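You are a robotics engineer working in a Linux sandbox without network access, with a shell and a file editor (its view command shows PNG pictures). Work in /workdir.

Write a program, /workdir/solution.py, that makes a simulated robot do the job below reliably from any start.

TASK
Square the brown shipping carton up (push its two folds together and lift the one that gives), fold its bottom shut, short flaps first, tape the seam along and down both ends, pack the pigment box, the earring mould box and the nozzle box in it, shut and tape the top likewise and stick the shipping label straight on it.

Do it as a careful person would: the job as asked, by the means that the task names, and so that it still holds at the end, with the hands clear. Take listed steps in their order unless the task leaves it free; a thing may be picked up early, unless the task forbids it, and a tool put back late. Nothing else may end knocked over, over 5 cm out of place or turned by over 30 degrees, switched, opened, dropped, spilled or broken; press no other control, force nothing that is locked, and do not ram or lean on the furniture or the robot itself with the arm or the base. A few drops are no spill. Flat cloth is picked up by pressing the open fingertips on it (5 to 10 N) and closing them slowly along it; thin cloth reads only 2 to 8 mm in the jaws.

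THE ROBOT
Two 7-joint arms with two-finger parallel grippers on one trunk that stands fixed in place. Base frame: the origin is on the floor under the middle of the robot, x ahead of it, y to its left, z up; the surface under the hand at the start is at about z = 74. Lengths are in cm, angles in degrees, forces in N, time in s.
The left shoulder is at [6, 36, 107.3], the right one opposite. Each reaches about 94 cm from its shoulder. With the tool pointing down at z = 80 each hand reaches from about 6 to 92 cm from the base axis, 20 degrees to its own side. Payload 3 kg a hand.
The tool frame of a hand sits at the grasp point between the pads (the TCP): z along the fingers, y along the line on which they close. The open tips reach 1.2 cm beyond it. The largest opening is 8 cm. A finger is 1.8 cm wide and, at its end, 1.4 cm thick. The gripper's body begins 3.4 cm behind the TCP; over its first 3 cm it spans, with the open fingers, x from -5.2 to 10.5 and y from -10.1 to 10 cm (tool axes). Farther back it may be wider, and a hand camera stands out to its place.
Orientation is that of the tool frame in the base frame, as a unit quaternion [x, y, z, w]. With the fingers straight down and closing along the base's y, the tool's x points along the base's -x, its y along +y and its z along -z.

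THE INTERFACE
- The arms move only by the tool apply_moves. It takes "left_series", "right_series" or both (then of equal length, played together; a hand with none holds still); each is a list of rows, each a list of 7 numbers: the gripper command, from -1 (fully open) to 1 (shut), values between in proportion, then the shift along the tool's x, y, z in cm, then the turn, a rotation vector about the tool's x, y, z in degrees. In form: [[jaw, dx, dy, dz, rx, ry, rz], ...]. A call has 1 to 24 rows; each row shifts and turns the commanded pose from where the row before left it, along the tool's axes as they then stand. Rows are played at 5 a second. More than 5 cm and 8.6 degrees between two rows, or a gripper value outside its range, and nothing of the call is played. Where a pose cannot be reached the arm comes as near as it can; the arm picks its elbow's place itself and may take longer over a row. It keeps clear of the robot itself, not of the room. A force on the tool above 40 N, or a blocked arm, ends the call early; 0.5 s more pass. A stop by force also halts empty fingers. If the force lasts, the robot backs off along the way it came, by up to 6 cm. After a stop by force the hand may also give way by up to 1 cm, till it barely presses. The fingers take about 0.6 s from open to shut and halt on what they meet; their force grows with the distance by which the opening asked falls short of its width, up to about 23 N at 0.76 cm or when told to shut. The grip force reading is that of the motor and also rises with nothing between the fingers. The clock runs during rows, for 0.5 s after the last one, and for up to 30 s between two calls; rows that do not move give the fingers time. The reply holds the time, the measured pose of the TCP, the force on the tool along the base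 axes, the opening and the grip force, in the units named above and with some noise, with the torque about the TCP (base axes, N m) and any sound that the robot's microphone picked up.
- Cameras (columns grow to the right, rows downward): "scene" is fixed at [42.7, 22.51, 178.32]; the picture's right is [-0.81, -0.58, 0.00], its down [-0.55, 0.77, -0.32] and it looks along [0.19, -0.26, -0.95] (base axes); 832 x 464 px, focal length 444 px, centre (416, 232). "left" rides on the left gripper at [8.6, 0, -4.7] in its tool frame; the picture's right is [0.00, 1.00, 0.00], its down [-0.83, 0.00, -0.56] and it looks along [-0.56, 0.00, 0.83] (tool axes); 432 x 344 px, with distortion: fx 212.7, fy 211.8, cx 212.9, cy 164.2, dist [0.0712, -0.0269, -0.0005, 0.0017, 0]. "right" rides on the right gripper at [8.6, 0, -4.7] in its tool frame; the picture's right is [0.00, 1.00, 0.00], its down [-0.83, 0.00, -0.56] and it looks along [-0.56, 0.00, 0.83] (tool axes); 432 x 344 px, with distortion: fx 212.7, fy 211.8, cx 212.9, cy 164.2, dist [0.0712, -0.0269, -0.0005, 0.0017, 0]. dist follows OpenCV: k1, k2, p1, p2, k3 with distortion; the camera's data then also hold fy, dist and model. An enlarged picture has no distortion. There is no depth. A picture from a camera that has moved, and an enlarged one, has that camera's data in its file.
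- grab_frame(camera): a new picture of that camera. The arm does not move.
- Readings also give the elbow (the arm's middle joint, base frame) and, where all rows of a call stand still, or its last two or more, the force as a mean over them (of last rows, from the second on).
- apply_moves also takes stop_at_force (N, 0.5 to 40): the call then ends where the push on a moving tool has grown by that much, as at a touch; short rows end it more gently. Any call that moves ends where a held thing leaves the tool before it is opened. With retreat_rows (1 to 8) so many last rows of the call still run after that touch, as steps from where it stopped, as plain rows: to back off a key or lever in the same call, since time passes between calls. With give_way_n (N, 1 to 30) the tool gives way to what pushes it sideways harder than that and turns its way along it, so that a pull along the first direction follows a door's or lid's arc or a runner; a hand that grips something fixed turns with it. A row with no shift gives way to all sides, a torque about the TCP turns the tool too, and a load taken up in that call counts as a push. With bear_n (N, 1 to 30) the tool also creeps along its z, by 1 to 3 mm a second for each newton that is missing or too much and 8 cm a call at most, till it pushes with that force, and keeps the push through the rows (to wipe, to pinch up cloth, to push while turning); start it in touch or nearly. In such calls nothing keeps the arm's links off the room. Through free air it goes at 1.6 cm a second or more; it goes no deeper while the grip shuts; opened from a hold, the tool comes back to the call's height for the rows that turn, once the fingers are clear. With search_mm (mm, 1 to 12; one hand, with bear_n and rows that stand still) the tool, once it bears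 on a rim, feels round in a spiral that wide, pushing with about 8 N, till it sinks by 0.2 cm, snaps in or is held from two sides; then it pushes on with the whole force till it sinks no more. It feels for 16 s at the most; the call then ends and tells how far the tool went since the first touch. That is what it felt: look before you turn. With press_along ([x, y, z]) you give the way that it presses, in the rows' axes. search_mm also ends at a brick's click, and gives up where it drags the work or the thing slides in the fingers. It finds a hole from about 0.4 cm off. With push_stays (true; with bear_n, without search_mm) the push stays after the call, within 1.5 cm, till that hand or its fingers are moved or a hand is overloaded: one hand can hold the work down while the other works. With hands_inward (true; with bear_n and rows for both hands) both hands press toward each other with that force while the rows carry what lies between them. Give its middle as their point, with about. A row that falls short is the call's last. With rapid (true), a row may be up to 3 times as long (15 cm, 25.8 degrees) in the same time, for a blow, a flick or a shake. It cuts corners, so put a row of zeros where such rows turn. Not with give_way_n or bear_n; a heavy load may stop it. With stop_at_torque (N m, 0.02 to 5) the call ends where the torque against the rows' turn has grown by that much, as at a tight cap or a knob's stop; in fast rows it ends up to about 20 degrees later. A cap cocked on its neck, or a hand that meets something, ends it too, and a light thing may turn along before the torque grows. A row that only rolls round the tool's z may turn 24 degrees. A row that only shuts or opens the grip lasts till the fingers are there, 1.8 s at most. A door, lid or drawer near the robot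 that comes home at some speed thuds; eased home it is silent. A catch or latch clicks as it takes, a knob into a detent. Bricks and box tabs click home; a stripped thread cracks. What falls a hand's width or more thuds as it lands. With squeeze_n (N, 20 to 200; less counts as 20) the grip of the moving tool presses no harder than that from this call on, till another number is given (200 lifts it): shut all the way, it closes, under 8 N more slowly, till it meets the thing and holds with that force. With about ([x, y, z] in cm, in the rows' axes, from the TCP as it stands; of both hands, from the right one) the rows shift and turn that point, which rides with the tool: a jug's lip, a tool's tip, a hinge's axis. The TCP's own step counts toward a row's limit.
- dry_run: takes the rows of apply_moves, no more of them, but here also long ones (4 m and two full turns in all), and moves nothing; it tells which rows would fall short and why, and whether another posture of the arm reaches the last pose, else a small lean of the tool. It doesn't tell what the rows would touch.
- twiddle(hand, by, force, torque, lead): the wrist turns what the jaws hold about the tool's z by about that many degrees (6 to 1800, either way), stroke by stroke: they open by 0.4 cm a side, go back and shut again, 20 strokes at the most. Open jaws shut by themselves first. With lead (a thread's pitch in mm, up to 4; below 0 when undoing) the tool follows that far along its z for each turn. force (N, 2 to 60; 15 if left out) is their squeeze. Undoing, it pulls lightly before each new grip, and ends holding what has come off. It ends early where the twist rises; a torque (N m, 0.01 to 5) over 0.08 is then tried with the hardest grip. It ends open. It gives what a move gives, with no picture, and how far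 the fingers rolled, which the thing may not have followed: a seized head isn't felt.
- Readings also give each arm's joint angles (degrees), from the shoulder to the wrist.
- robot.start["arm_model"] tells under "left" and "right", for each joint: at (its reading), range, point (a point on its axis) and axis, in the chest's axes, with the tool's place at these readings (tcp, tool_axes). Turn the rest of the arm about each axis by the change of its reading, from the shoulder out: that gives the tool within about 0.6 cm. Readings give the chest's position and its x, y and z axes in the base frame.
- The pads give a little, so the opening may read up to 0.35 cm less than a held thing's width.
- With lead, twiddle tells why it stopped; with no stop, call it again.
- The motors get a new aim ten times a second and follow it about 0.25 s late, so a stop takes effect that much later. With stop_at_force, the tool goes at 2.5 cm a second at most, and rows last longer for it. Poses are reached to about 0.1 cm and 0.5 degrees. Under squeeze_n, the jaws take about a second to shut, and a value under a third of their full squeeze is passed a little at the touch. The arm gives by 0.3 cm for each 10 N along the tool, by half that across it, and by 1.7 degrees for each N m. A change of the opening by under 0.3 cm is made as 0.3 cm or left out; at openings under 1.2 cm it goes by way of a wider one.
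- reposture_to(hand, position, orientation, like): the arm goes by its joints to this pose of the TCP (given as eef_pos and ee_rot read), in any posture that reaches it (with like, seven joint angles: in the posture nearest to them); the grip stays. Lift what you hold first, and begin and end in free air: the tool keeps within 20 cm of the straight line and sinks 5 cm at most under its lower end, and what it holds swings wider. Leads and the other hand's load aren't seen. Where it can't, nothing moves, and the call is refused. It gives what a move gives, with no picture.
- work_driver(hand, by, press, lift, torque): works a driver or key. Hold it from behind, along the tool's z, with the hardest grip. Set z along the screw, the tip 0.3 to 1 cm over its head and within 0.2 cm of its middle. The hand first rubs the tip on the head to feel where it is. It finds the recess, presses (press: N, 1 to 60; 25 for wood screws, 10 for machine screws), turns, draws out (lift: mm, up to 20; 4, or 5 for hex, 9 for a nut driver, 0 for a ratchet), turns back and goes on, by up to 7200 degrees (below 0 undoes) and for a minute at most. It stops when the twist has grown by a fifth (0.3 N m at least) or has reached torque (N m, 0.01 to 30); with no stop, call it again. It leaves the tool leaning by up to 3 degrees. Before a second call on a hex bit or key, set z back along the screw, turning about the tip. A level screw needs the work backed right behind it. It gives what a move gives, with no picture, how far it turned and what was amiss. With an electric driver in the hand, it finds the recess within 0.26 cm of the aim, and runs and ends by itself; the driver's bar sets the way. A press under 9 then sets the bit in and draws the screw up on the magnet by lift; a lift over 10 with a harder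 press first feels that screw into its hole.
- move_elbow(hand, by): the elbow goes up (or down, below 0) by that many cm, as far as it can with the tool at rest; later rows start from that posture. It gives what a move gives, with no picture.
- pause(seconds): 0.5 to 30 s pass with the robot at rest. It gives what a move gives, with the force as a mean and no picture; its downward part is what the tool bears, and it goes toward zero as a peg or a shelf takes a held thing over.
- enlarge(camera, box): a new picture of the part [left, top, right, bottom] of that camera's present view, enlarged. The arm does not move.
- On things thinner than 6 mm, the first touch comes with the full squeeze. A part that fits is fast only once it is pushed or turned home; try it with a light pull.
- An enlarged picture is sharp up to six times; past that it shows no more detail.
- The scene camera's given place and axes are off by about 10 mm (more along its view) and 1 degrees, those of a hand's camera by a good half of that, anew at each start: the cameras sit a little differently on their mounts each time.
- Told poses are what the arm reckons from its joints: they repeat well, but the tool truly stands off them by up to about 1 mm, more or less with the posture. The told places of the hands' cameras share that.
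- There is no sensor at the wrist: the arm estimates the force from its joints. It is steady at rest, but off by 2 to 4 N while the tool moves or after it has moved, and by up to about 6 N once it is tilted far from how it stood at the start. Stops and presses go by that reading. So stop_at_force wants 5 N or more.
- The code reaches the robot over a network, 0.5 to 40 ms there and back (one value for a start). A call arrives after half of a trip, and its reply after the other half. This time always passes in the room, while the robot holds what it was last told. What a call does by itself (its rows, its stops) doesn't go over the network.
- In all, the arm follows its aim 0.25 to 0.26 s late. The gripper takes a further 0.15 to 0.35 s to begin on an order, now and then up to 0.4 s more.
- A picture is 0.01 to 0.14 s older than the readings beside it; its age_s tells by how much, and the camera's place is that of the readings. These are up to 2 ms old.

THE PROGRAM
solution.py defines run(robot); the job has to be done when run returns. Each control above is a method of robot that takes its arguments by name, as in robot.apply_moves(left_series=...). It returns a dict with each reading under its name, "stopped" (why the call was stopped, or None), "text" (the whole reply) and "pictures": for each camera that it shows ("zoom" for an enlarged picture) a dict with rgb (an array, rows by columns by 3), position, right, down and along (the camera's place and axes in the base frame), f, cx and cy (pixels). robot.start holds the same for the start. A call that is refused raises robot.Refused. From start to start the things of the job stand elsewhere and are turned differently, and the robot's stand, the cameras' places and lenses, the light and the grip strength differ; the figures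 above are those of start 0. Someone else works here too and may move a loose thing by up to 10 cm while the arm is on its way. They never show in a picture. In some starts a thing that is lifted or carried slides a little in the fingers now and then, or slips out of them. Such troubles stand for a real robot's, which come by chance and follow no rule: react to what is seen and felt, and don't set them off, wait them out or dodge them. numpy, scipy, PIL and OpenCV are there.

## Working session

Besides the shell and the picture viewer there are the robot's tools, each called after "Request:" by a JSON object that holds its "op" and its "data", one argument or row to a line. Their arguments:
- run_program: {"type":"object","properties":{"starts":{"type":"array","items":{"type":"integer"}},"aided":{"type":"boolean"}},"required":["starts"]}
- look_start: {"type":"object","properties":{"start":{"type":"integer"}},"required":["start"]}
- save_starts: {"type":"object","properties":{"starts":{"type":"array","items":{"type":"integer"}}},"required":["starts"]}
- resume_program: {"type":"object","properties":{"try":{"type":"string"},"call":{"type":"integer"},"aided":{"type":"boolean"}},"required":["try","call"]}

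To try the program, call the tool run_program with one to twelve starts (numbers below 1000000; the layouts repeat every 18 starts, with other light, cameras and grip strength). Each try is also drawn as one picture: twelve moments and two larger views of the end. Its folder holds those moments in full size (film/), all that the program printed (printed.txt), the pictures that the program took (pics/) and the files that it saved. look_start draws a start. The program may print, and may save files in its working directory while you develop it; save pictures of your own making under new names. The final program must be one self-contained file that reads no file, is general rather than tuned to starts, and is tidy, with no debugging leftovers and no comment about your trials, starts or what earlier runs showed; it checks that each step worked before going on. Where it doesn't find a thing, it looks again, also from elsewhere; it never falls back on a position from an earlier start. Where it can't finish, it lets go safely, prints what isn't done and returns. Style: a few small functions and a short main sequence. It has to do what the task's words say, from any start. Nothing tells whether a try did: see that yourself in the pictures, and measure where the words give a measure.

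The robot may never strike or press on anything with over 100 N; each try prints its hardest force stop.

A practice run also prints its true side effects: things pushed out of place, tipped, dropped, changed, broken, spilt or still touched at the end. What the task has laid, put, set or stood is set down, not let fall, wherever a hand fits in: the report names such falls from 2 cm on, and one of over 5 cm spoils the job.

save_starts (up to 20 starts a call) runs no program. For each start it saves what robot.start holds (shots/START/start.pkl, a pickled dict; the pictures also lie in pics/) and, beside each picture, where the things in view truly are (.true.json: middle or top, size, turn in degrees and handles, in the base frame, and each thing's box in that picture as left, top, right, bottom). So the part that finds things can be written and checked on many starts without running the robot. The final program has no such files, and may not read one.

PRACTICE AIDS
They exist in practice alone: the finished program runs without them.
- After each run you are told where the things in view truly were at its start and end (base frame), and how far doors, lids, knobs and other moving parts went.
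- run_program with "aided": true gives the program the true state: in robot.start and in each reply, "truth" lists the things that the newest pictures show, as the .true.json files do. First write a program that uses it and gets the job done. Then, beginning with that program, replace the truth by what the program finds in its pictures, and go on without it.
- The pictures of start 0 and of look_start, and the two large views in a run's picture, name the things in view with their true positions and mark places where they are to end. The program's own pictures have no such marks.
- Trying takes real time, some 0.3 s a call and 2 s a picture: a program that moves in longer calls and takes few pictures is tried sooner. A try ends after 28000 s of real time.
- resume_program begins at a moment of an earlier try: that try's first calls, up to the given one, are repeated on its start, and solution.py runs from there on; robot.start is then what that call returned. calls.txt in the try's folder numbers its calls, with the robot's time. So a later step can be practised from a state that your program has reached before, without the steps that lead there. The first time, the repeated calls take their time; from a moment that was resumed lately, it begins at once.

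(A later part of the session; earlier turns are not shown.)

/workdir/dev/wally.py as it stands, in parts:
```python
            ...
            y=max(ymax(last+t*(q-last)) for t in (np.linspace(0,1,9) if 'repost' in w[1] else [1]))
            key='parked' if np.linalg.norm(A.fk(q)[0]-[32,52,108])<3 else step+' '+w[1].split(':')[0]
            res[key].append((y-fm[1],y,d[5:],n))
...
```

```bash
cd /workdir && python3 dev/sum.py 124_ 2>&1 | cut -c1-230 | head -150; sed -i 's/\[32,52,108\]/[32,44,108]/' dev/wally.py; python3 dev/wally.py 124_
```

```text
##### 124_start312
== 0 find the things call 0 t 0
  L7 nozzle  q0.77 [ 90 -31 -78] err [0.35 0.01 8.44]
== 12 pack the pigment box call 268 t 439
   . 296 reach_for:1279 r[-2  2  6]
== 14 pack the nozzle box call 351 t 586
   . 379 lower_into:1305  heard: thud stopped in row 19 (right hand): the held thing left the tool
Trying to pack the nozzle box: a move was stopped: stopped in row 19 (right hand): the held thing left the tool
  L50 nozzle  q0.64 [ 81 -36 -22] err [ 0.09  0.01 -8.31]
== 23 see it sit straight call 606 t 1045
FINISHED 616
carton 0:[68,-24,-101] 2:[65,-25,90] 3:[63,-19,17] 12:[63,-42,5] 14:[63,-47,0] 15:[64,-18,17] 21:[64,-18,11]
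##### 124_start315
== 23 see it sit straight call 600 t 988
FINISHED 610
carton 0:[56,-14,-102] 1:[55,-27,-101] 2:[53,-16,90] 3:[58,-16,18] 8:[57,-16,26] 12:[57,-12,25] 13:[53,-12,24] 14:[53,-18,23] 15:[59,-16,17] 21:[59,-16,-5]
##### 124_start316
== 1 square the carton up call 34 t 40
Trying to square the carton up: the carton is not square
== 23 see it sit straight call 617 t 1033
FINISHED 628
carton 0:[51,-33,-55] 1:[56,-35,-55] 2:[54,-35,-81] 2:[60,-38,89] 3:[54,-26,18] 8:[54,-26,23] 10:[54,-26,13] 12:[53,-36,11] 15:[59,-18,16]
##### 124_start319
== 0 find the things call 0 t 0
  L1 tape gu q1.00 [63 13 -2] err
== 23 see it sit straight call 599 t 978
FINISHED 609
carton 0:[54,-20,-67] 1:[59,-32,-67] 2:[59,-31,-76] 2:[55,-23,90] 3:[59,-17,18] 12:[55,-17,18] 14:[54,-22,16] 15:[60,-17,16] 19:[59,-17,21] 21:[59,-17,10]
##### 124_start320
== 13 pack the earring mould box call 313 t 502
Trying to pack the earring mould box: the earring mould box is not in the fingers
== 23 see it sit straight call 588 t 985
FINISHED 598
carton 0:[64,-21,-107] 1:[61,-27,-107] 2:[59,-24,90] 3:[58,-18,18] 8:[58,-18,23] 14:[58,-33,14] 15:[58,-20,17] 19:[58,-20,22]
##### 124_start321
== 0 find the things call 0 t 0
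  L7 nozzle  q0.93 [ 75   4 -53] err [ 0.53 -0.19  3.76]
== 1 square the carton up call 34 t 41
   . 42 square_up:763  stopped in row 24 (right hand): the force on the tool passed its limit at 40 N 
Trying to square the carton up: a move was stopped: stopped in row 24 (right hand): the force on the tool passed its limit at 40 N 
== 13 pack the earring mould box call 341 t 545
  L43 earring q0.56 [ 70 -24 -67] err [-0.1  -0.1  -1.58]
== 14 pack the nozzle box call 385 t 612
   . 396 lower_into:1305  heard: thud stopped in row 20 (left hand): the held thing left the tool
Trying to pack the nozzle box: a move was stopped: stopped in row 20 (left hand): the held thing left the tool
  L52 nozzle  q0.36 [ 75   4 -58] err [ 9.21  6.51 -9.71]
  L53 nozzle  q0.19 [ 75   4 -58] err [ 9.21  6.51 -9.71]
Trying to pack the nozzle box: the nozzle box was out of sight
== 19 tape the top call 526 t 840
  L72 grip q0.72 roller [-17.45  -3.28   5.6 ] true [-17.26  -3.28   6.12]
== 23 see it sit straight call 654 t 1067
FINISHED 665
carton 0:[55,-3,-112] 1:[51,-11,-113] 1:[46,-22,-114] 2:[52,-14,90] 3:[53,-14,17] 8:[53,-13,33] 10:[53,-14,19] 13:[48,-15,18] 15:[58,-16,16] 19:[58,-16,23] 21:[58,-16,17]
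##### 124_start323
== 0 find the things call 0 t 0
  L4 label q0.54 [103  12  -6] err [ 54.71 -30.52  -1.58]
== 13 pack the earring mould box call 324 t 520
  L41 earring q0.40 [ 68 -20 -37] err [-0.08 -0.33 -0.34]
   . 358 lower_into:1311 r[-7 -2 18]
== 21 take the label call 551 t 895
  L68 label q0.54 [103  12  -5] err [ 54.71 -30.52  -1.08]
Trying to take the label: the left wrist does not get into place
  L72 label q0.54 [103  12  -5] err [ 54.71 -30.52  -1.13]
Trying to take the label: the left wrist does not get into place
  L74 label q0.54 [103  12  -5] err [ 54.68 -30.51  -1.04]
Trying to take the label: the left wrist does not get into place
  L76 label q0.54 [103  12  -5] err [ 54.68 -30.51  -0.95]
Trying to take the label: the left wrist does not get into place
  L78 label q0.54 [103  12  -5] err [ 54.69 -30.52  -0.96]
Trying to take the label: the left wrist does not get into place
FAILED take the label
carton 0:[49,4,-84] 1:[44,3,-83] 1:[45,-10,-83] 2:[49,-13,90] 3:[50,-13,18] 8:[50,-13,38] 10:[51,-12,18] 13:[46,-15,17] 15:[52,-17,16] 19:[52,-17,33] 21:[52,-17,17]
##### 124_start324
== 0 find the things call 0 t 0
  L1 tape gu q0.35 [58  0  0] err [ -5.8 -21.2  -4. ]
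  L3 carton q0.80 [ 58  -1 -78   2] err [-1.31  1.17 -1.02] BW=178
  L5 label q0.47 [60 25  0] err [ -7.2 -15.7  28. ]
== 8 tape the bottom call 176 t 286
  L26 tape gu q0.40 [64 21  6] err [-0.14  0.04  2.41]
== 13 pack the earring mould box call 325 t 539
Trying to pack the earring mould box: the earring mould box is not in the fingers
== 14 pack the nozzle box call 388 t 634
  L51 nozzle  q0.00 [77  1  7] err [-0.01  0.11  2.12]
== 23 see it sit straight call 605 t 1009
FINISHED 616
carton 0:[58,-1,-78] 1:[62,-13,-77] 2:[59,-22,90] 3:[59,-17,18] 8:[59,-16,23] 15:[59,-17,16] 19:[59,-17,22]
##### 124_start325
== 7 fold the long bottom flaps call 165 t 252
   . 174 push:985 l[1 4 3] r[-4 -7 18]
   . 175 fold_long_flaps:996 r[-4 -3 19]
   . 176 push:984 l[-4  5  4] r[-4 -8 18]
== 14 pack the nozzle box call 389 t 615
  L49 nozzle  q0.36 [57 -7  4] err [ 0.19 -0.02 -1.38]
== 18 fold the long top flaps call 474 t 750
   . 484 fold_long_flaps:996 r[-3 -8 17]
== 23 see it sit straight call 642 t 1050
FINISHED 653
carton 0:[37,-17,-72] 1:[39,-29,-72] 2:[38,-28,-86] 2:[36,-28,90] 3:[44,-24,18] 8:[44,-23,41] 10:[44,-24,5] 12:[39,-3,2] 15:[45,-23,16] 19:[44,-24,40] 21:[55,-15,39] 21:[55,-15,18]
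parked 43.2 y 55.2 124_start323 17
8 travel 41.2 y 53.2 124_start323 175
8 reposture 41.2 y 53.2 124_start323 176
10 reposture 41.1 y 53.1 124_start323 254
10 rise 41.1 y 53.1 124_start323 253
19 travel 37.6 y 49.6 124_start323 482
19 reposture 37.6 y 49.6 124_start323 483
2 reposture 37.6 y 49.6 124_start323 56
1 reposture 37.6 y 49.6 124_start323 51
19 rise 37.2 y 49.2 124_start323 534
8 measure_grip 36.7 y 48.6 124_start323 196
10 swivel 36.6 y 48.6 124_start323 252
3 travel 35.8 y 47.8 124_start323 89
12 travel 35.8 y 47.8 124_start323 319
23 rise 35.8 y 63.8 124_start316 618
23 reposture 35.8 y 63.8 124_start316 619
```

```bash
cd /workdir && tail -40 runs/124_start323/log.txt | cut -c1-300; tail -30 runs/124_start323/calls.txt | cut -c1-400; cat src/20_motion.py src/40_bench.py
```

```text
     roller 517 [ 6.18 -0.05  1.23] F [ 2.9 -0.5 11. ] T0.14 g2.20 rip, rip
     roller 518 [ 6.2  -0.06  1.23] F [ 1.9 -0.  10. ] T0.05 g2.20
     roller 519 [ 6.13 -0.04  1.23] F [-0.1 -1.   9.7] T0.02 g2.20
     roller 520 [ 6.13 -0.08  1.23] F [-0.4 -1.3  9.4] T0.10 g2.20
   . 521 lay_tape:1190  heard: rip, rip, rip
     roller 521 [-9.49  0.12  1.22] F [-1.  -2.2 13.7] T-0.30 g2.20 rip, rip, rip
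     roller 522 [-9.56  0.13  1.19] F [-0.5 -0.8  7.2] T-0.44 g2.20
     roller 523 [-12.47   0.13  -1.47] F [ 0.1 -1.4  0.8] T0.58 g2.20
     roller 524 [-11.73   0.23  -1.91] F [-11.5  -1.    3.3] T1.36 g2.20 rip
     roller 525 [-11.51   0.2   -1.91] F [-13.8  -0.9   2.6] T1.39 g2.23
     roller 526 [-11.27   0.24  -1.89] F [-13.7  -1.1   3. ] T1.43 g2.26
     roller 527 [-11.16   0.29  -3.39] F [-9.5 -0.8  2.1] T1.31 g2.26 rip
   . 528 lay_tape:1202  heard: snap, rip
     roller 528 [-11.15   0.26  -4.89] F [-10.2   0.1   4.6] T1.23 g2.26 snap, rip
     roller 529 [-11.12   0.22  -4.94] F [-7.2 -1.5 -0.7] T1.27 g2.26
     roller 530 [-11.1    0.22  -4.93] F [-6.   0.  -3.2] T1.16 g2.26
   . 531 lay_tape:1202  heard: snap
     roller 531 [-11.16   0.22  -4.88] F [-9.6 -0.7 -0.7] T1.30 g2.26 snap
     roller 532 [-15.97   0.13  -0.  ] F [-0.6 -1.4 -1.4] T0.22 g2.20
  L66 carton q0.96 [ 52 -17  33  91  83  90  84  90] err [ 0.16  0.01 -0.22] 
== 20 put the tape gun back call 547 t 889
  L67 tape gu q0.95 [60 26 -6] err [ 0.28 -0.09 -0.39] 
== 21 take the label call 551 t 895
  L68 label q0.54 [103  12  -5] err [ 54.71 -30.52  -1.08] 
  L69 carton q0.86 [ 52 -17  32  91  85  89  85  84] err [ 0.17  0.05 -0.72] 
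  L70 carton q0.97 [ 52 -17  17  92  79  89  82  83] err [ 0.17  0.   -0.55] 
Trying to take the label: the left wrist does not get into place
  L71 carton q0.97 [ 52 -17  17  92  79  89  82  83] err [ 0.18  0.   -0.54] 
  L72 label q0.54 [103  12  -5] err [ 54.71 -30.52  -1.13] 
Trying to take the label: the left wrist does not get into place
  L73 carton q0.98 [ 52 -17  17  91  79  89  81  83] err [ 0.17 -0.   -0.55] 
  L74 label q0.54 [103  12  -5] err [ 54.68 -30.51  -1.04] 
Trying to take the label: the left wrist does not get into place
  L75 carton q0.97 [ 52 -17  17  92  79  89  81  83] err [ 0.18  0.01 -0.52] 
  L76 label q0.54 [103  12  -5] err [ 54.68 -30.51  -0.95] 
Trying to take the label: the left wrist does not get into place
  L77 carton q0.97 [ 52 -17  17  92  79  89  82  83] err [ 0.17  0.01 -0.56] 
  L78 label q0.54 [103  12  -5] err [ 54.69 -30.52  -0.96] 
Trying to take the label: the left wrist does not get into place
FAILED take the label
590 947.5 s reposture_to
591 948.9 s reposture_to
592 948.9 s grab_frame
593 950.1 s apply_moves
594 953.2 s apply_moves
595 954.0 s reposture_to
596 955.5 s reposture_to
597 955.5 s grab_frame
598 955.6 s grab_frame
599 955.7 s grab_frame
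600 959.7 s apply_moves
601 960.5 s reposture_to
602 961.8 s reposture_to
603 961.8 s grab_frame
604 963.1 s apply_moves
605 966.2 s apply_moves
606 966.9 s reposture_to
607 968.5 s reposture_to
608 968.5 s grab_frame
609 968.6 s grab_frame
610 968.6 s grab_frame
611 972.6 s apply_moves
612 973.4 s reposture_to
613 974.7 s reposture_to
614 974.7 s grab_frame
615 976.0 s apply_moves
616 976.9 s apply_moves
617 978.2 s apply_moves
618 978.9 s reposture_to
619 979.6 s reposture_to

# ------------------------------------------------------------------------------------ motion

def blend(hand, first, last):
    """Tool axes on the way between two poses, never twisting through the wrist's dead zone."""
    turn = turn_of(first.axes.T @ last.axes)
    if flat(first) or flat(last) or np.linalg.norm(turn) < 15:
        return lambda part: first.axes @ turned(part * turn)

    def axes_at(part, start=attitude(hand, first)[0], end=attitude(hand, last)[0]):
        now = start + part * (end - start)
        return turned(now * [1, 1, 0]) @ leaning(heading(now[2]))
    return axes_at


class Arms:
    """Moves the hands through poses in the base frame and keeps the latest readings."""

    def __init__(self, robot):
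        self.robot, self.readings, self.sounds = robot, robot.start, []
        self.aim = {hand: self.pose(hand) for hand in HANDS}

    def pose(self, hand):
        axes = Rotation.from_quat(self.readings[hand + '_ee_rot']).as_matrix()
        return Pose(np.array(self.readings[hand + '_eef_pos']), axes, self.readings[hand + '_finger_gap'])

    def holds(self, hand):
        return self.aim[hand].gap == 0 and self.pose(hand).gap > 1.2

    def contorted(self, hand):
        return flat(self.pose(hand)) or abs(self.readings[hand + '_joint angles'][2]) > 50

    def settle(self, *hands):
        """Take the measured pose as the one from which the next rows count."""
        for hand in hands:
            self.aim[hand] = self.pose(hand)._replace(gap=self.aim[hand].gap)

    def note(self, reply):
        self.readings = reply
        for line in re.findall('heard: (.*)', reply['text']):
            self.sounds += re.findall(r'\w+', line)

    def wait(self, seconds):
        self.note(self.robot.pause(seconds=seconds))

    def move(self, step=4.0, hold=0, left=None, right=None, **options):
        """Lead the hands in step through their poses, and rest at the end for so many rows."""
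        ways = {hand: [self.aim[hand]] + ([way] if isinstance(way, Pose) else list(way))
                for hand, way in zip(HANDS, (left, right)) if way is not None}
        paths = {hand: [] for hand in ways}
        for i in range(1, max(map(len, ways.values()), default=0)):
            legs = {hand: (way[min(i - 1, len(way) - 1)], way[min(i, len(way) - 1)]) for hand, way in ways.items()}
            axes = {hand: blend(hand, a, b) for hand, (a, b) in legs.items()}
            swing = max(np.linalg.norm(turn_of(at(part).T @ at(part + 0.1)))
                        for at in axes.values() for part in (0, 0.45, 0.9)) * 10
            length = max(np.linalg.norm(b.at - a.at) for a, b in legs.values())
            count = max(1, int(np.ceil(max(length / step, swing / 7.5) - 1e-6)))
            for hand, (a, b) in legs.items():
                paths[hand] += [Pose(a.at + part * (b.at - a.at), axes[hand](part), b.gap)
                                for part in np.arange(1, count + 1) / count]
        paths = {hand: path + path[-1:] * hold for hand, path in paths.items()}
        while any(paths.values()):
            played = self.play({hand: path[:24] for hand, path in paths.items()}, options)
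            paths = {hand: path[played:] for hand, path in paths.items()}

    def play(self, paths, options):
        """Send one call; gives the number of rows played, since a row that falls a little short ends it."""
        series = {}
        for hand, path in paths.items():
            series[hand + '_series'] = [
                [float(np.clip(1 - b.gap / 4, -1, 1)), *map(float, a.axes.T @ (b.at - a.at)),
                 *map(float, turn_of(a.axes.T @ b.axes))] for a, b in zip([self.aim[hand]] + path, path)]
        self.note(self.robot.apply_moves(**series, **options))
        stopped = self.readings['stopped']
        short = dict(re.findall(r'(\w+) hand out of reach\D*(\d+)', self.readings['text']))
        played = min(map(int, short.values()), default=24)
        self.aim.update({hand: path[:played][-1] for hand, path in paths.items()})
        misses = [np.linalg.norm(self.pose(hand).at - self.aim[hand].at) for hand in short]
        self.settle(*(paths if stopped else short))
        require(not stopped, f'a move was stopped: {stopped}')
        require(max(misses, default=0) < 0.95, 'a hand could not get where it had to')
        return played

    def grip(self, hand, gap, **options):
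        self.move(**{hand: self.aim[hand]._replace(gap=gap)}, hold=4, **options)
        return self.pose(hand).gap

    def rise(self, *hands):
        self.move(**{hand: raised(hand, self.aim[hand]) for hand in hands if self.aim[hand].at[2] < SAFE - 3})

    def travel(self, **goals):
        """Go up, across and down to these poses."""
        self.rise(*goals)
        self.move(hold=1, **{hand: [raised(hand, pose), pose] for hand, pose in goals.items()})
        self.settle(*goals)

    def reposture(self, hand, pose, like):
        """Go by the joints to a pose in free air, in the posture nearest to these angles."""
        require(self.pose(hand).at[2] > SAFE - 10, f'the {hand} hand does not come free')
        self.note(self.robot.reposture_to(hand=hand, position=pose.at.tolist(), like=like,
                                          orientation=Rotation.from_matrix(pose.axes).as_quat().tolist()))
        self.settle(hand)

    def retire(self, **goals):
        """Travel to poses in free air and take the usual posture there, with the elbow up."""
        if_possible = contextlib.suppress(Trouble, self.robot.Refused)
        for _ in range(8):
            with if_possible:
                self.rise(*goals)
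        with if_possible:
            for hand in filter(self.contorted, goals):
                self.reposture(hand, goals[hand], UPRIGHT)
        with if_possible:
            self.travel(**goals)
        for hand, pose in goals.items():
            self.reposture(hand, pose, UPRIGHT)


def both(pairs):
    """A list of (left, right) poses as the arguments of Arms.move."""
    return dict(zip(HANDS, map(list, zip(*pairs))))


def viewpoint(target, side, distance, slope):
    """The pose from which a hand's camera looks down at the target from that side."""
    return touching(target + distance * (cos(slope) * side + sin(slope) * Z), leaning(side, 56 - slope), 8, CAMERA)



class Bench:
    """The arms, the things on the table and the ways to look at them."""

    def __init__(self, robot):
        self.robot, self.arms = robot, Arms(robot)
        self.errors, self.whites = {camera: np.zeros(6) for camera in CAMERAS}, {}
        self.gun = Thing('tape gun', 'red', tape_gun, other_ways=[UPSIDE_DOWN, *ON_EDGE], rest=GUN_HEAD)
        self.carton = Thing('carton', 'card', lying_carton, (58, 0, -90, FLAT))
        self.label = Thing('label', 'white', cuboid(*LABEL, 7.55, 7.45), (60, 25, 0), rest=FEEDER_TOP)
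        self.boxes = [Thing(name, colour, cuboid(length, width, height), other_ways=[(colour, cuboid(length, height, width))])
                      for name, (colour, (length, width, height)) in BOXES.items()]
        self.waiting_gap = {hand: 8 for hand in HANDS}
        self.filled = {-1: 0.8, 1: 0.8}     # the height to which the carton's near and far ends are packed
        self.first_middle = self.gun_home = self.label_grip = None

    def obstacles(self, *solids, but=None):
        """A point cloud of these solids and of the small things on the table."""
        things = [thing for thing in (self.gun, self.label, *self.boxes) if thing is not but]
        return point_cloud([*solids, *(solid for thing in things for solid in thing.bulk())])

    def view(self, camera, thing, arms=HANDS):
        """A new picture in which to look for the thing, without these arms or whatever else is before it."""
        reply = self.robot.grab_frame(camera=camera)
        hidden = [] if thing is self.gun else [([self.gun.solids()[1].mean(0)], [6.5])]
        covers = self.carton.solids() if thing in self.boxes else []
        for hand in arms:
            pose, elbow = self.arms.pose(hand), self.arms.readings[hand + '_elbow']
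            centres, radii, _ = arm_spheres(hand, pose)
            hidden.append((centres[:-5], radii[:-5]))
            if self.arms.holds(hand):
                covers.append(block((-5, -2.6, 0), (5, 2.6, 4), pose.at, pose.axes.T))
            if camera != hand:
                hidden += [(np.linspace(elbow, end, 6), [8] * 6) for end in (centres[-5], SHOULDER[hand])]
        view = View(reply['pictures'][camera], self.errors[camera], self.whites.get(camera, np.full(3, 0.7)),
                    [*map(np.concatenate, zip(*hidden))])
        self.whites.setdefault(camera, view.white)
        view.hide(covers, TABLE + 4.5)
        return view

    def look(self, thing, *cameras, **limits):
        return locate(thing, [self.view(camera, thing) for camera in cameras], **limits)

    def confirm(self, thing, *cameras):
        """Measure the thing once more from close by, before it is touched."""
        before = thing.place[:3].copy()
        if not self.look(thing, *cameras):
            self.find(thing)
            raise Trouble(f'the {thing.name} was out of sight')
        require(np.all(abs(thing.place[:3] - before) < [1.5, 1.5, 10]), f'the {thing.name} has moved')

    def parked(self, hand):
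        """Out of the scene camera's view of the table, and off the wall on the left."""
        return Pose(np.array([32, 48 * SIDE[hand] - 4, 108]), leaning(-X), self.waiting_gap[hand])

    def park(self, *hands):
        away = {hand: self.parked(hand) for hand in hands
                if np.linalg.norm(self.arms.pose(hand).at - self.parked(hand).at) > 3}
        if away:
            self.arms.retire(**away)

    def lookout(self, hand, target, turn=0):
        """Go to the steepest view of the target within reach, turned that far from the shoulder's side."""
        side, cloud = bearing(SHOULDER[hand] - target), self.obstacles()
        options = [viewpoint(target, heading(side + part * turn), distance, slope)
                   for part, distance, slope in ((1, 37, 58), (1, 40, 51), (0.7, 43, 45), (0.5, 48, 38))]
        self.arms.travel(**{hand: choose(options, lambda pose: margin(cloud, **{hand: [pose]}), 2)})

    def find(self, thing, within=55):
        """Search the table for the thing, with one camera after the other."""
        self.park(*HANDS)
        turns = range(-176, 181, 8) if thing is self.gun else range(-88, 89, 8)
        for camera in ('scene', 'right', 'left'):
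            if camera in HANDS:
                self.lookout(camera, thing.at, -50 * SIDE[camera])
            found = self.look(thing, camera, within=within, turns=turns)
            self.park(*HANDS)
            if found:
                return
        raise Trouble(f'the {thing.name} is not to be seen')

    def stand_back(self, *hands):
        """Take the hands to where they see the carton from its sides."""
        middle = self.carton.at + 10 * Z
        sides = {hand: unit((46 - middle[0]) * X + 30 * SIDE[hand] * Y) for hand in hands}
        self.arms.retire(**{hand: viewpoint(middle, side, 47, 43)._replace(gap=self.waiting_gap[hand])
                            for hand, side in sides.items()})

    def watch(self, **flaps):
        """Measure the carton, whose flaps may now stand at these angles; gives the angles seen."""
        expected = self.carton.place.copy()
        expected[[FLAPS[name] for name in flaps]] = list(flaps.values())
        self.stand_back(*HANDS)
        if not self.look(self.carton, *CAMERAS, expected=expected):
            self.carton.place = expected
            self.find(self.carton, 25)
        return [self.carton.place[FLAPS[name]] for name in flaps]
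```

```bash
cd /workdir && ls runs/124_start323 | head -20; head -30 runs/124_start323/log.txt | cut -c1-200; cat src/30_vision.py; sed -n 1,60p src/50_steps.py
```

```text
L001.jpg
L002.jpg
L003.jpg
L004.jpg
L005.jpg
L006.jpg
L007.jpg
L008.jpg
L009.jpg
L010.jpg
L011.jpg
L012.jpg
L013.jpg
L014.jpg
L015.jpg
L016.jpg
L017.jpg
L018.jpg
L019.jpg
L020.jpg
== 0 find the things call 0 t 0
  L1 tape gu q1.00 [65 27 -5] err [ 5.49  1.49 -0.04] 
  L2 carton q1.00 [ 49   4 -84   4] err [ 5.06  1.51 -0.91] BW=178
  L3 tape gu q0.97 [60 26 -5] err [ 0.31 -0.06 -0.02] 
  L4 label q0.54 [103  12  -6] err [ 54.71 -30.52  -1.58] 
  L5 pigment q0.90 [69 -4 41] err [ 0.14 -0.24 -1.1 ] 
  L6 earring q1.00 [ 68 -20 -37] err [-0.08 -0.33 -0.34] 
  L7 nozzle  q0.96 [ 64  10 -13] err [ 0.19 -0.23 -2.52] 
== 1 square the carton up call 34 t 40
  L8 carton q0.95 [ 44   3 -83   2] err [ 0.03 -0.11 -0.41] BW=178
   . 40 square_up:761 l[-3 14  3] r[  0 -17   1]
   . 41 square_up:762 l[-4 13  3] r[  1 -12   1]
   . 42 square_up:763 l[-3  2  6] r[-2 -8 11]
   . 43 square_up:763 l[-1  6  0] r[-3 -2 15]
   . 44 square_up:764 r[-3  1 12]
   . 45 square_up:765 r[-1 -2  6]
   . 46 square_up:766 r[-2 -4 12]
  L9 carton q0.97 [ 45 -10 -83  91] err [-0.   -0.17 -0.32] 
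== 2 stand it up call 55 t 84
   . 58 face_each_other:815 l[-3 -4  0]
  L10 carton q0.91 [ 45  -9 -83  91] err [-0.01 -0.04 -0.45] 
   . 62 flip:827 r[0 1 5]
   . 63 flip:828 l[-3  7  4] r[  0 -14   4]
   . 64 flip:829 l[-2  7  0] r[ -1 -10   2]
   . 65 flip:829 l[-1  7  2] r[ -1 -11   3]
   . 66 flip:831 l[-3  5  1] r[  0 -11   6]
   . 67 flip:832 l[0 6 5] r[ -2 -11  12]
   . 68 flip:833 l[-3 -7  1]
   . 69 flip:834 l[-4 -5  2]
  L11 carton q0.81 [ 49 -13  90  90   3  -2   0   2] err [ 0.11 -0.29  0.38] 

# ------------------------------------------------------------------------------------ vision

HUES = {'card': (32, 11, 0.24), 'yellow': (48, 11, 0.4), 'teal': (185, 28, 0.3),   # hue, its range, least saturation
        'red': (4, 14, 0.42), 'red or amber': (17, 27, 0.55)}


def grey_of(pixels, guess):
    """The colour of the lighter grey things, such as the table."""
    for evenness in (0.8, 0.85):
        grey = pixels[(pixels / guess).min(1) > evenness * (pixels / guess).max(1)]
        guess = np.percentile(grey, 75, axis=0) if len(grey) > 500 else guess
    return guess


class View:
    """A picture without distortion or colour cast, its camera, and the part that the robot hides."""

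    def __init__(self, picture, error, white, spheres):
        self.raw = np.array(picture['position']), np.column_stack([picture[key] for key in ('right', 'down', 'along')])
        self.focal = np.array([picture['f'], picture.get('fy', picture['f'])])
        self.middle = np.array([picture['cx'], picture['cy']])
        self.error, self.tints = error, {}
        lens = np.array([[self.focal[0], 0, self.middle[0]], [0, self.focal[1], self.middle[1]], [0, 0, 1]])
        image = np.dstack([picture['rgb'] / 255, np.ones(picture['rgb'].shape[:2])]).astype(np.float32)
        image = cv2.undistort(image, lens, np.array(picture.get('dist', np.zeros(5)), float))
        rgb, self.known = image[..., :3], image[..., 3] > 0.99
        rows, columns = np.indices(self.known.shape)
        rays = np.dstack([(columns - self.middle[0]) / self.focal[0], (rows - self.middle[1]) / self.focal[1], rows * 0 + 1])
        rays /= np.linalg.norm(rays, axis=2, keepdims=True)
        for centre, radius in zip(self.local(spheres[0]), spheres[1] + 0.4):
            if np.linalg.norm(centre) > radius + 3:
                self.known &= rays @ centre < np.sqrt(centre @ centre - radius ** 2)
        self.white = grey_of(rgb[self.known & (rgb.min(2) > 0.25) & (rgb.max(2) < 0.98)], white)
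        self.rgb = (rgb / self.white).astype(np.float32)

    def eye(self, error=None):
        """The camera's place and axes, given the error of its mount (a shift and a turn)."""
        error = self.error if error is None else error
        return self.raw[0] + self.raw[1] @ error[:3], self.raw[1] @ turned(error[3:])

    def local(self, points, error=None):
        place, axes = self.eye(error)
        return (points - place) @ axes

    def project(self, points, error=None):
        local = self.local(points, error)
        return local[..., :2] / np.maximum(local[..., 2:], 1) * self.focal + self.middle

    def hide(self, solids, above):
        """Leave out what the parts of these solids over that height cover."""
        covered = np.zeros(self.known.shape, np.uint8)
        for solid in solids:
            if solid[:, 2].max() > above:
                cv2.fillConvexPoly(covered, cv2.convexHull(np.int32(self.project(np.maximum(solid, [-np.inf, -np.inf, above])))), 1)
        self.known &= cv2.dilate(covered, np.ones((5, 5))) == 0

    def sample(self, colour, pixels):
        """How far each of these pixels has the colour (one of the hues, or white), or NaN where that can't be seen."""
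        if colour not in self.tints:
            hue, saturation, value = np.moveaxis(cv2.cvtColor(self.rgb, cv2.COLOR_RGB2HSV), 2, 0)
            if colour in HUES:
                middle, span, least = HUES[colour]
                tint = np.clip((saturation * value / (value + 0.05) - least) / 0.16 + 0.5, 0, 1)
                tint *= np.clip((span - abs((hue - middle + 180) % 360 - 180)) / 5, 0, 1)
            else:
                tint = 3 * cv2.morphologyEx(value * np.clip(3 - saturation / 0.12, 0, 1), cv2.MORPH_CLOSE, np.ones((9, 9)))
            self.tints[colour] = np.where(self.known, tint, np.nan).astype(np.float32)
        return cv2.remap(self.tints[colour], pixels.astype(np.float32), None, cv2.INTER_LINEAR,
                         borderMode=cv2.BORDER_CONSTANT, borderValue=np.nan)

    def shows(self, colour, points):
        return self.sample(colour, self.project(points.reshape(1, -1, 3)))


class Thing:
    """A model made of convex parts. Its place is x, y and yaw, followed by the angles of its joints.

    The other ways in which it may come to lie are given as a colour and a model each. The rest are parts
    of another colour, which only count as obstacles.
    """

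    def __init__(self, name, colour, parts, place=(58, 0, 0), other_ways=(), rest=()):
        self.name, self.colour, self.parts, self.place, self.rest = name, colour, parts, np.array(place, float), rest
        self.ways = [(colour, parts), *other_ways] if other_ways else []

    @property
    def at(self):
        return np.array([*self.place[:2], TABLE])

    @property
    def axes(self):
        return turned(self.place[2] * Z).T

    def solids(self, place=None):
        x, y, yaw, *joints = self.place if place is None else place
        axes = turned(yaw * Z).T
        return [part @ axes + [x, y, TABLE] for part in self.parts(*joints)]

    def bulk(self):
        return self.solids() + [self.at + part @ self.axes for part in self.rest]


def outline(shapes):
    """Points on the outline of a union of convex shapes, as weights of their corners, and the normals there."""
    corners, hulls, weights, normals, first = np.vstack(shapes), [], [], [], 0
    for shape in shapes:
        hull = first + cv2.convexHull(shape.astype(np.float32), returnPoints=False)[:, 0]
        first += len(shape)
        sides = corners[np.roll(hull, -1)] - corners[hull]
        outward = np.array([unit(side[::-1] * [1, -1]) for side in sides])
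        hulls.append((outward, np.sum(outward * corners[hull], 1)))
        for a, b, side, normal in zip(hull, np.roll(hull, -1), sides, outward):
            count = min(int(np.linalg.norm(side) / 4 + 0.5), 60)
            parts = np.zeros((count, len(corners)))
            parts[:, b] = (np.arange(count) + 0.5) / max(count, 1)
            parts[:, a] = 1 - parts[:, b]
            weights.append(parts)
            normals.append(np.tile(normal, (count, 1)))
    weights, normals = np.vstack(weights), np.vstack(normals)
    beyond = [weights @ corners + away * normals for away in (0.5, 3)]
    free = np.all([np.max(points @ outward.T - limits, 1) > 0 for outward, limits in hulls for points in beyond], 0)
    return weights[free], normals[free]


def edge_offsets(view, colour, points, normals, reach):
    """How far along each normal the colour ends (NaN where it doesn't), and which points can be seen at all."""
    steps = np.arange(-reach - 2, reach + 3)
    profile = view.sample(colour, points[:, None] + steps[:, None] * normals[:, None])
    drop = np.nan_to_num(profile[:, :-4] + profile[:, 1:-3] - profile[:, 3:-1] - profile[:, 4:]) / 2
    best = np.argmax(np.where(drop > 0.5, drop - 0.4 * abs(steps[2:-2]) / reach, -1), 1)
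    around = np.take_along_axis(profile, best[:, None] + np.arange(5), 1)
    level = (around - around[:, 4:]) / np.maximum(around[:, :1] - around[:, 4:], 0.3)
    offsets = steps[best] + np.clip(level, 0, 1).sum(1) - 0.5
    found = np.take_along_axis(drop, best[:, None], 1)[:, 0] > 0.5
    return np.where(found, offsets, np.nan), np.isfinite(profile[:, reach:reach + 5]).all(1)


def fit(views, colour, shapes, start, spread):
    """Adjust parameters until shapes(parameters, view) has the outline seen; gives them and the part that fits."""
    values, spread = np.array(start, float), np.array(spread, float)
    for reach in (18, 14, 10, 7, 4, 3, 3):
        slopes, misses = [np.zeros((0, len(values)))], [np.zeros(0)]
        for view in views:
            drawn = shapes(values, view)
            corners, (weights, normals) = np.vstack(drawn), outline(drawn)
            if len(weights):
                offsets, visible = edge_offsets(view, colour, weights @ corners, normals, reach)
                moves = [np.vstack(shapes(values + nudge, view)) - corners for nudge in np.diag(spread / 100)]
                slopes.append(100 * np.transpose([np.sum(weights @ move * normals, 1) for move in moves])[visible])
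                misses.append(offsets[visible])
        slopes, misses = np.vstack(slopes), np.concatenate(misses)
        quality = np.sum(abs(misses) < 1.5) / max(len(misses), 25)
        slopes, misses = slopes[np.isfinite(misses)], misses[np.isfinite(misses)]
        change = np.zeros(len(values))
        for scale in np.geomspace(reach, max(0.8, reach / 5), 6):
            weighted = slopes.T / (1 + ((misses - slopes @ change) / scale) ** 2) ** 2
            change = np.linalg.solve(weighted @ slopes + 4 * np.eye(len(values)),
                                     weighted @ misses - 4 * (values - start) / spread)
        values = values + change * spread
    return values, quality


def search(thing, views, guess, within, turns):
    """Places near the guess where the thing's outline frames its colour, the best first."""
    cell, level = 0.5, np.mean(np.vstack(thing.solids())[:, 2])
    half = int((within + 30) / cell)
    steps = cell * np.stack(np.meshgrid(*[np.arange(-half, half + 1)] * 2), -1)
    plane = np.dstack([steps + guess[:2], np.full(steps.shape[:2], level)])
    seen = [np.nan_to_num(view.sample(thing.colour, view.project(plane)), nan=0.2) for view in views]
    pictured = np.any([np.all(abs(view.project(plane) - view.middle) < view.middle - 20, 2) for view in views], 0)
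    allowed = pictured & (np.linalg.norm(steps, axis=2) <= within) & (plane[..., 0] > TRUNK)
    places, scores = guess + np.outer(turns, np.eye(len(guess))[2]), np.zeros((len(turns), *allowed.shape))
    for (place, score), (view, image) in itertools.product(zip(places, scores), zip(views, seen)):
        eye, inside = view.eye()[0], np.zeros((141, 141), np.uint8)
        for solid in thing.solids(place):
            shadow = eye + (solid - eye) * (eye[2] - level) / np.maximum(eye[2] - solid[:, 2:], 1)
            cv2.fillConvexPoly(inside, cv2.convexHull(np.int32((shadow[:, :2] - guess[:2]) / cell + 70.5)), 1)
        ring = cv2.dilate(inside, np.ones((9, 9))) - inside
        score += allowed * cv2.filter2D(image, -1, inside / inside.sum() - ring / max(ring.sum(), 1))
    while scores.max() > 0:
        turn, row, column = np.unravel_index(scores.argmax(), scores.shape)
        yield np.r_[guess[:2] + steps[row, column], places[turn, 2:]]
        scores *= np.linalg.norm(steps - steps[row, column], axis=2) > 10


def best_fit(thing, views, expected=None, within=13, turns=range(-42, 43, 7)):
    """The thing's place, near where it was or is expected, and the part of its outline that fits there."""
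    def shapes(place, view):
        return [view.project(solid) for solid in thing.solids(place)]

    def fit_from(start):
        return fit(views, thing.colour, shapes, start, [3, 3, 10] + [15] * (len(start) - 3))

    def candidates(start, first, last):
        for rough in itertools.islice(search(thing, views, start, within, turns), first, last):
            yield next(search(thing, views, rough, 4, (-4, 0, 4)), rough)
    starts = [thing.place] if expected is None else [expected, thing.place]
    starts += [found for start in starts for found in candidates(start, 0, 1)]
    place, quality = max(map(fit_from, starts), key=lambda pair: pair[1])
    other_flaps = (np.r_[place[:flap], angle, place[flap + 1:]] for flap in range(4, len(place)) for angle in (-55, 0, 55))
    others = itertools.chain(candidates(thing.place, 1, 1 + within // 15), other_flaps)
    while quality < 0.75 and (start := next(others, None)) is not None:
        other = fit_from(start)
        place, quality = other if other[1] > quality + 0.03 else (place, quality)
    return place, quality


def locate(thing, views, **limits):
    """Measure the thing anew, which may have come to lie another way; tells whether it was found."""
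    before = thing.colour, thing.parts
    fits = {before: best_fit(thing, views, **limits)}
    if fits[before][1] < 0.7:
        fits.update({way: best_fit(Thing('', *way, thing.place), views, **limits) for way in thing.ways})
    best = max(fits, key=lambda way: fits[way][1] + 0.1 * (way == before))
    if fits[best][1] > 0.5:
        (thing.colour, thing.parts), thing.place = best, fits[best][0]
    return fits[best][1] > 0.5


def mount_errors(carton, views):
    """The error of each camera's mount, from views (camera: list) of the flat carton."""
    first = {view: 3 + 6 * number for number, camera in enumerate(views) for view in views[camera]}

    def shapes(values, view):
        return [view.project(solid, values[first[view]:][:6]) for solid in carton.solids([*values[:3], *carton.place[3:]])]
    values, quality = fit(first, 'card', shapes, np.r_[carton.place[:3], np.zeros(18)], [3, 3, 5] + [1] * 12 + [2] * 6)
    require(quality > 0.85, 'the views of the flat carton disagree')
    carton.place[:3] = values[:3]
    return dict(zip(views, values[3:].reshape(3, 6)))


# -------------------------------------------------------------------------------- the things

def tube(skew, flaps, other_end):
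    """The carton's panels about its middle. Flaps (right, far, left, near) stand at 0 and are shut at 90."""
    ends = np.array([[-1, -1], [1, -1], [1, 1], [-1, 1]]) @ np.array([LONG / 2 * X, SHORT / 2 * heading(skew)])
    panels = []
    for start, end, flap, half in zip(ends, np.roll(ends, -1, 0), flaps, [HALF_WALL, HALF_WALL - CARD] * 2):
        width, along = np.linalg.norm(end - start), unit(end - start)
        out = np.cross(along, Z)
        panels.append(block((0, 0, -half), (width, CARD, half), start, (along, out, Z)))
        for up, angle in ((Z, flap), (-Z, other_end)):
            axes = along, cos(angle) * up - sin(angle) * out, sin(angle) * up + cos(angle) * out
            panels.append(block((0.3, 0, -CARD / 2), (width - 0.3, FLAP, CARD / 2), start + CARD / 2 * out + half * up, axes))
    return panels


def lying_carton(skew):
    """About the middle of the wall that it lies on, with x toward the fold that lifts."""
    middle = [SHORT / 2 * cos(skew), 0, CARD + SHORT / 2 * sin(skew)]
    return [panel @ np.array([X, Z, -Y]) + middle for panel in tube(skew, [0] * 4, 0)]


def carton_on_flaps(skew, *flaps):
    return [panel + (HALF_WALL + 7.05) * Z for panel in tube(skew, flaps, 0)]


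def carton_on_bottom(skew, *flaps):
    return [panel + (HALF_WALL + CARD / 2) * Z for panel in tube(skew, flaps, 90)]


def gun_handle(front):
    section = [(y * wide, z * high) for wide, high in ((1.05, 1.05), (0.65, 1.45)) for y in (1, -1) for z in (1, -1)]
    return np.array([[x, HANDLE[1] + y, HANDLE[2] + z] for x in (-15.15, front) for y, z in section])


def tape_gun():
    """The red handle and hub of the gun, lying on its side with its nose along x."""
    return [gun_handle(-2.2), disc(3.7, 0.88, 3.65, 5.3, 5.5)]


def fallen_gun(roll, pitch, height):
    """The colour and model of the handle and the tape roll of a gun that has fallen over, about the handle's line."""
    reel, axes = disc(3.7, 0.88, 5.4, 0.5, 5.3), turned(pitch * Y) @ turned(roll * X)
    parts = [gun_handle(-4.3), reel[reel[:, 1] > 1.5]] if roll > 90 else [gun_handle(-2.2), reel]
    return 'red or amber', lambda: [(part - HANDLE * (Y + Z)) @ axes.T + height * Z for part in parts]


UPSIDE_DOWN = fallen_gun(183, -4.5, 2.6)
ON_EDGE = [fallen_gun(90, -7, 2.85), fallen_gun(-90, -21, 6.5), fallen_gun(-90, 50, 10)]
GUN_HEAD = [disc(3.7, 0.9, 5.4, 0, 5.6), block((8, -6.4, 0), (15.4, -1, 5.8))]
FEEDER_TOP = [block((-0.8, side, 7.3), (9.25, 0, 7.5)) for side in (5.9, -5.9)]     # about the label, which overhangs it


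def cuboid(length, width, top, bottom=0):
    return lambda: [block((-length / 2, -width / 2, bottom), (length / 2, width / 2, top))]



# ------------------------------------------------------------------------ setting the carton up

def survey(bench):
    """Find everything and calibrate the cameras on the flat carton."""
    carton, views = bench.carton, {}
    bench.find(bench.gun)
    bench.find(carton)
    carton.place[FLAPS['skew']] = FLAT
    for hand in HANDS:
        views[hand] = []
        for turn in (-65, -10, 40):
            bench.lookout(hand, carton.at + SHORT / 2 * carton.axes[0], turn * SIDE[hand])
            views[hand].append(bench.view(hand, carton))
        bench.park(hand)
    carton.place = next(search(carton, views['left'] + views['right'], carton.place, 13, range(-42, 43, 3)))
    bench.errors = mount_errors(carton, {**views, 'scene': [bench.view('scene', carton)]})
    bench.first_middle = carton.at + SHORT / 2 * carton.axes[0]
    for thing in (bench.gun, bench.label, *bench.boxes):
        bench.find(thing)
    bench.gun_home = Thing('place of the gun', 'red', tape_gun, bench.gun.place)


def folds(carton, skew, shift, slack=0.0):
    """The left fingertips behind the fold that stays down and the right ones astride the fold that rises."""
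    along, ahead, _ = carton.axes
    middle = carton.at + shift * np.clip((skew - 25) / 30, 0, 1) * along
    push = np.interp(skew, [8, 15, 30, 50], [0.7, 0.6, 0.3, 0.25]) - slack
    tilt = np.interp(skew, [15, 25, 52, 62], [6, 3, 3, 13])
    height = np.interp(skew, [15, 25], [0.19, 0.35]) + 1.8 * sin(tilt)

    def wall(level):
        return ((level - CARD) * cos(skew) - CARD) / sin(max(skew, 1))
    by_tip = push + np.interp(skew, [45, 55], [0, 1]) * wall(height)
    by_body = wall(height + 5.9 * cos(tilt) + 4.3 * sin(tilt)) + 5.9 * sin(tilt) - 4.3 * cos(tilt) + 0.1 - slack
    left = middle + (min(by_tip, by_body) - LONG / 2) * along + height * Z
    rise = CARD + SHORT * sin(skew) + np.interp(skew, [15, 40, 62, 78, 100, 130], [0, 0.1, 0.05, -0.2, -0.28, 0.25])
    right = middle + (LONG / 2 + SHORT * cos(skew) - push) * along + rise * Z
    fork = turned(np.interp(skew, [60, 78], [15, 0]) * ahead) @ leaning(-ahead)
    return touching(left, leaning(-along, tilt), 5.5, TIP_EDGE), touching(right, fork, 3, TIP - 1.5 * Y)


def square_up(bench):
    """Push the folds together, lift the one that gives and bend it past square, so that it stays."""
    arms, carton, cloud = bench.arms, bench.carton, bench.obstacles()
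    along, skew = carton.axes[0], carton.place[3] if carton.place[3] > 8 else FLAT

    def room(shift):
        taken = clamp(carton.at + shift * along + 9.5 * Z, along, LONG / 2 + 1.5, TIPPING[0])
        return margin(cloud, **both([taken] + [folds(carton, angle, shift) for angle in (50, 65, 100)]))
    shift = choose((12, 10, 8, 6, 4, 2, 0), room) if skew < 25 else 0
    arms.travel(**{hand: shifted(pose, 9 * Z) for hand, pose in zip(HANDS, folds(carton, skew, shift, 1.9))})
    bench.confirm(carton, *CAMERAS)
    arms.move(2, **both([folds(carton, skew, shift, 1.9)]))
    arms.move(0.5, 1, **both(folds(carton, skew, shift, slack) for slack in (1.7, 0)))
    arms.move(0.4, 1, **both(folds(carton, angle, shift) for angle in (skew, 8, 15) if angle >= skew))
    arms.move(1.2, 1, **both(folds(carton, angle, shift) for angle in range(20, 101, 5) if angle >= skew))
    arms.move(3, left=[shifted(arms.aim['left'], up * Z - back * along) for back, up in ((4, 5), (7, 18))])
    arms.move(1.2, right=[folds(carton, angle, shift)[1] for angle in range(105, 136, 5)])
```

```bash
cd /workdir && cat dev/sv.py; ls shots | tr '\n' ' '; ls runs/124_start323/pics | head -20
```

```text
import sys; sys.path.insert(0,'/workdir/dev'); from cal import *
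import pickle,os,re
from multiprocessing import Pool
def truth(n):
    T={}
    for k in range(n%18,300,18):
        for f in glob.glob(f'/workdir/shots/{k}/pics/*.true.json'):
            d=json.load(open(f)); d=d if isinstance(d,list) else d.get('things',d)
            for t in d:
                if 'centre' in t: T[t['name']]=np.array([*t['centre'][:2],t.get('yaw',0)])
    return T
def cases():
    seen={}
    for r in sorted(glob.glob('/workdir/runs/*/pics/00[5-8]_scene.png')):
        n=int(re.search(r'start(\d+)',r)[1])
        if int(r.split('/')[3][:3])>=84: seen[n]=r
    return sorted(seen.items())+[(int(os.path.basename(d)),d+'/start.pkl') for d in sorted(glob.glob('/workdir/shots/2??'))]
def scene(f):
    hidden=[]
    if f.endswith('pkl'):
        s=pickle.load(open(f,'rb')); p=s['pictures']['scene']
        arms={h:(Pose(np.array(s[h+'_eef_pos']),Rotation.from_quat(s[h+'_ee_rot']).as_matrix(),8),s[h+'_elbow']) for h in HANDS}
    else:
        p=pic(f); arms={h:(Pose(np.array([32,52*SIDE[h],108]),leaning(-X),8),[-8,27*SIDE[h],135]) for h in HANDS}
    for h,(pose,elbow) in arms.items():
        c,r,_=arm_spheres(h,pose); hidden.append((c[:-5],r[:-5])); hidden+=[(np.linspace(elbow,e,6),[8]*6) for e in (c[-5],SHOULDER[h])]
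    return p,hidden
def mk(p,hidden): return View(p,np.zeros(6),np.full(3,.7),[*map(np.concatenate,zip(*hidden))])
def one(case):
    n,f=case; T=truth(n); p,hidden=scene(f); out='%3d'%n
    class R: start=pickle.load(open('/workdir/shots/0/start.pkl','rb'))
    b=Bench(R)
    for th,name in ((b.gun,'red tape gun'),(b.carton,'brown shipping carton'),(b.label,'shipping label'),*[(x,x.name) for x in b.boxes]):
        g=Thing('','red',tape_gun,T['red tape gun'])
        v=mk(p,hidden+[([g.solids()[1].mean(0)],[6.5])]*(th is not b.gun))
        t=T[name]+[0,0,90*(th is b.label)]; pts=np.vstack(th.solids(np.r_[t,th.place[3:]]))
        if np.isnan(v.shows('white',pts)).mean()>.3: out+='   -  '; continue
        ok=locate(th,[v],within=55,turns=range(-176,181,8) if th is b.gun else range(-88,89,8)); e=th.place[:3]-t; e[2]=(e[2]+90)%180-90 if th in b.boxes else e[2]
        q=best_fit(th,[v],within=1,turns=[0])[1]
        out+=' q%.2f'%q+(' BAD %s %s'%(name,e) if not ok or abs(e[:2]).max()>4.5 or abs(e[2])>7 else '')+('(side)' if th.ways and th.parts is not th.ways[0][1] else '')
    return out
if __name__=='__main__':
    for o in Pool(2).imap(one,cases()):
        if o: print(o,flush=True)
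0 1 10 108 11 12 13 14 15 16 17 2 200 201 202 203 204 205 206 207 208 209 210 211 212 213 214 215 216 217 218 219 220 221 222 223 224 225 226 227 228 229 230 231 232 233 234 235 236 237 238 240 241 242 243 244 245 246 247 248 249 250 251 252 253 254 255 256 257 258 259 3 4 5 6 7 8 9 000_left.json
000_left.png
000_right.json
000_right.png
000_scene.json
000_scene.png
006_scene.json
006_scene.png
007_scene.json
007_scene.png
009_left.json
009_left.png
013_left.json
013_left.png
017_left.json
017_left.png
023_right.json
023_right.png
027_right.json
027_right.png
```

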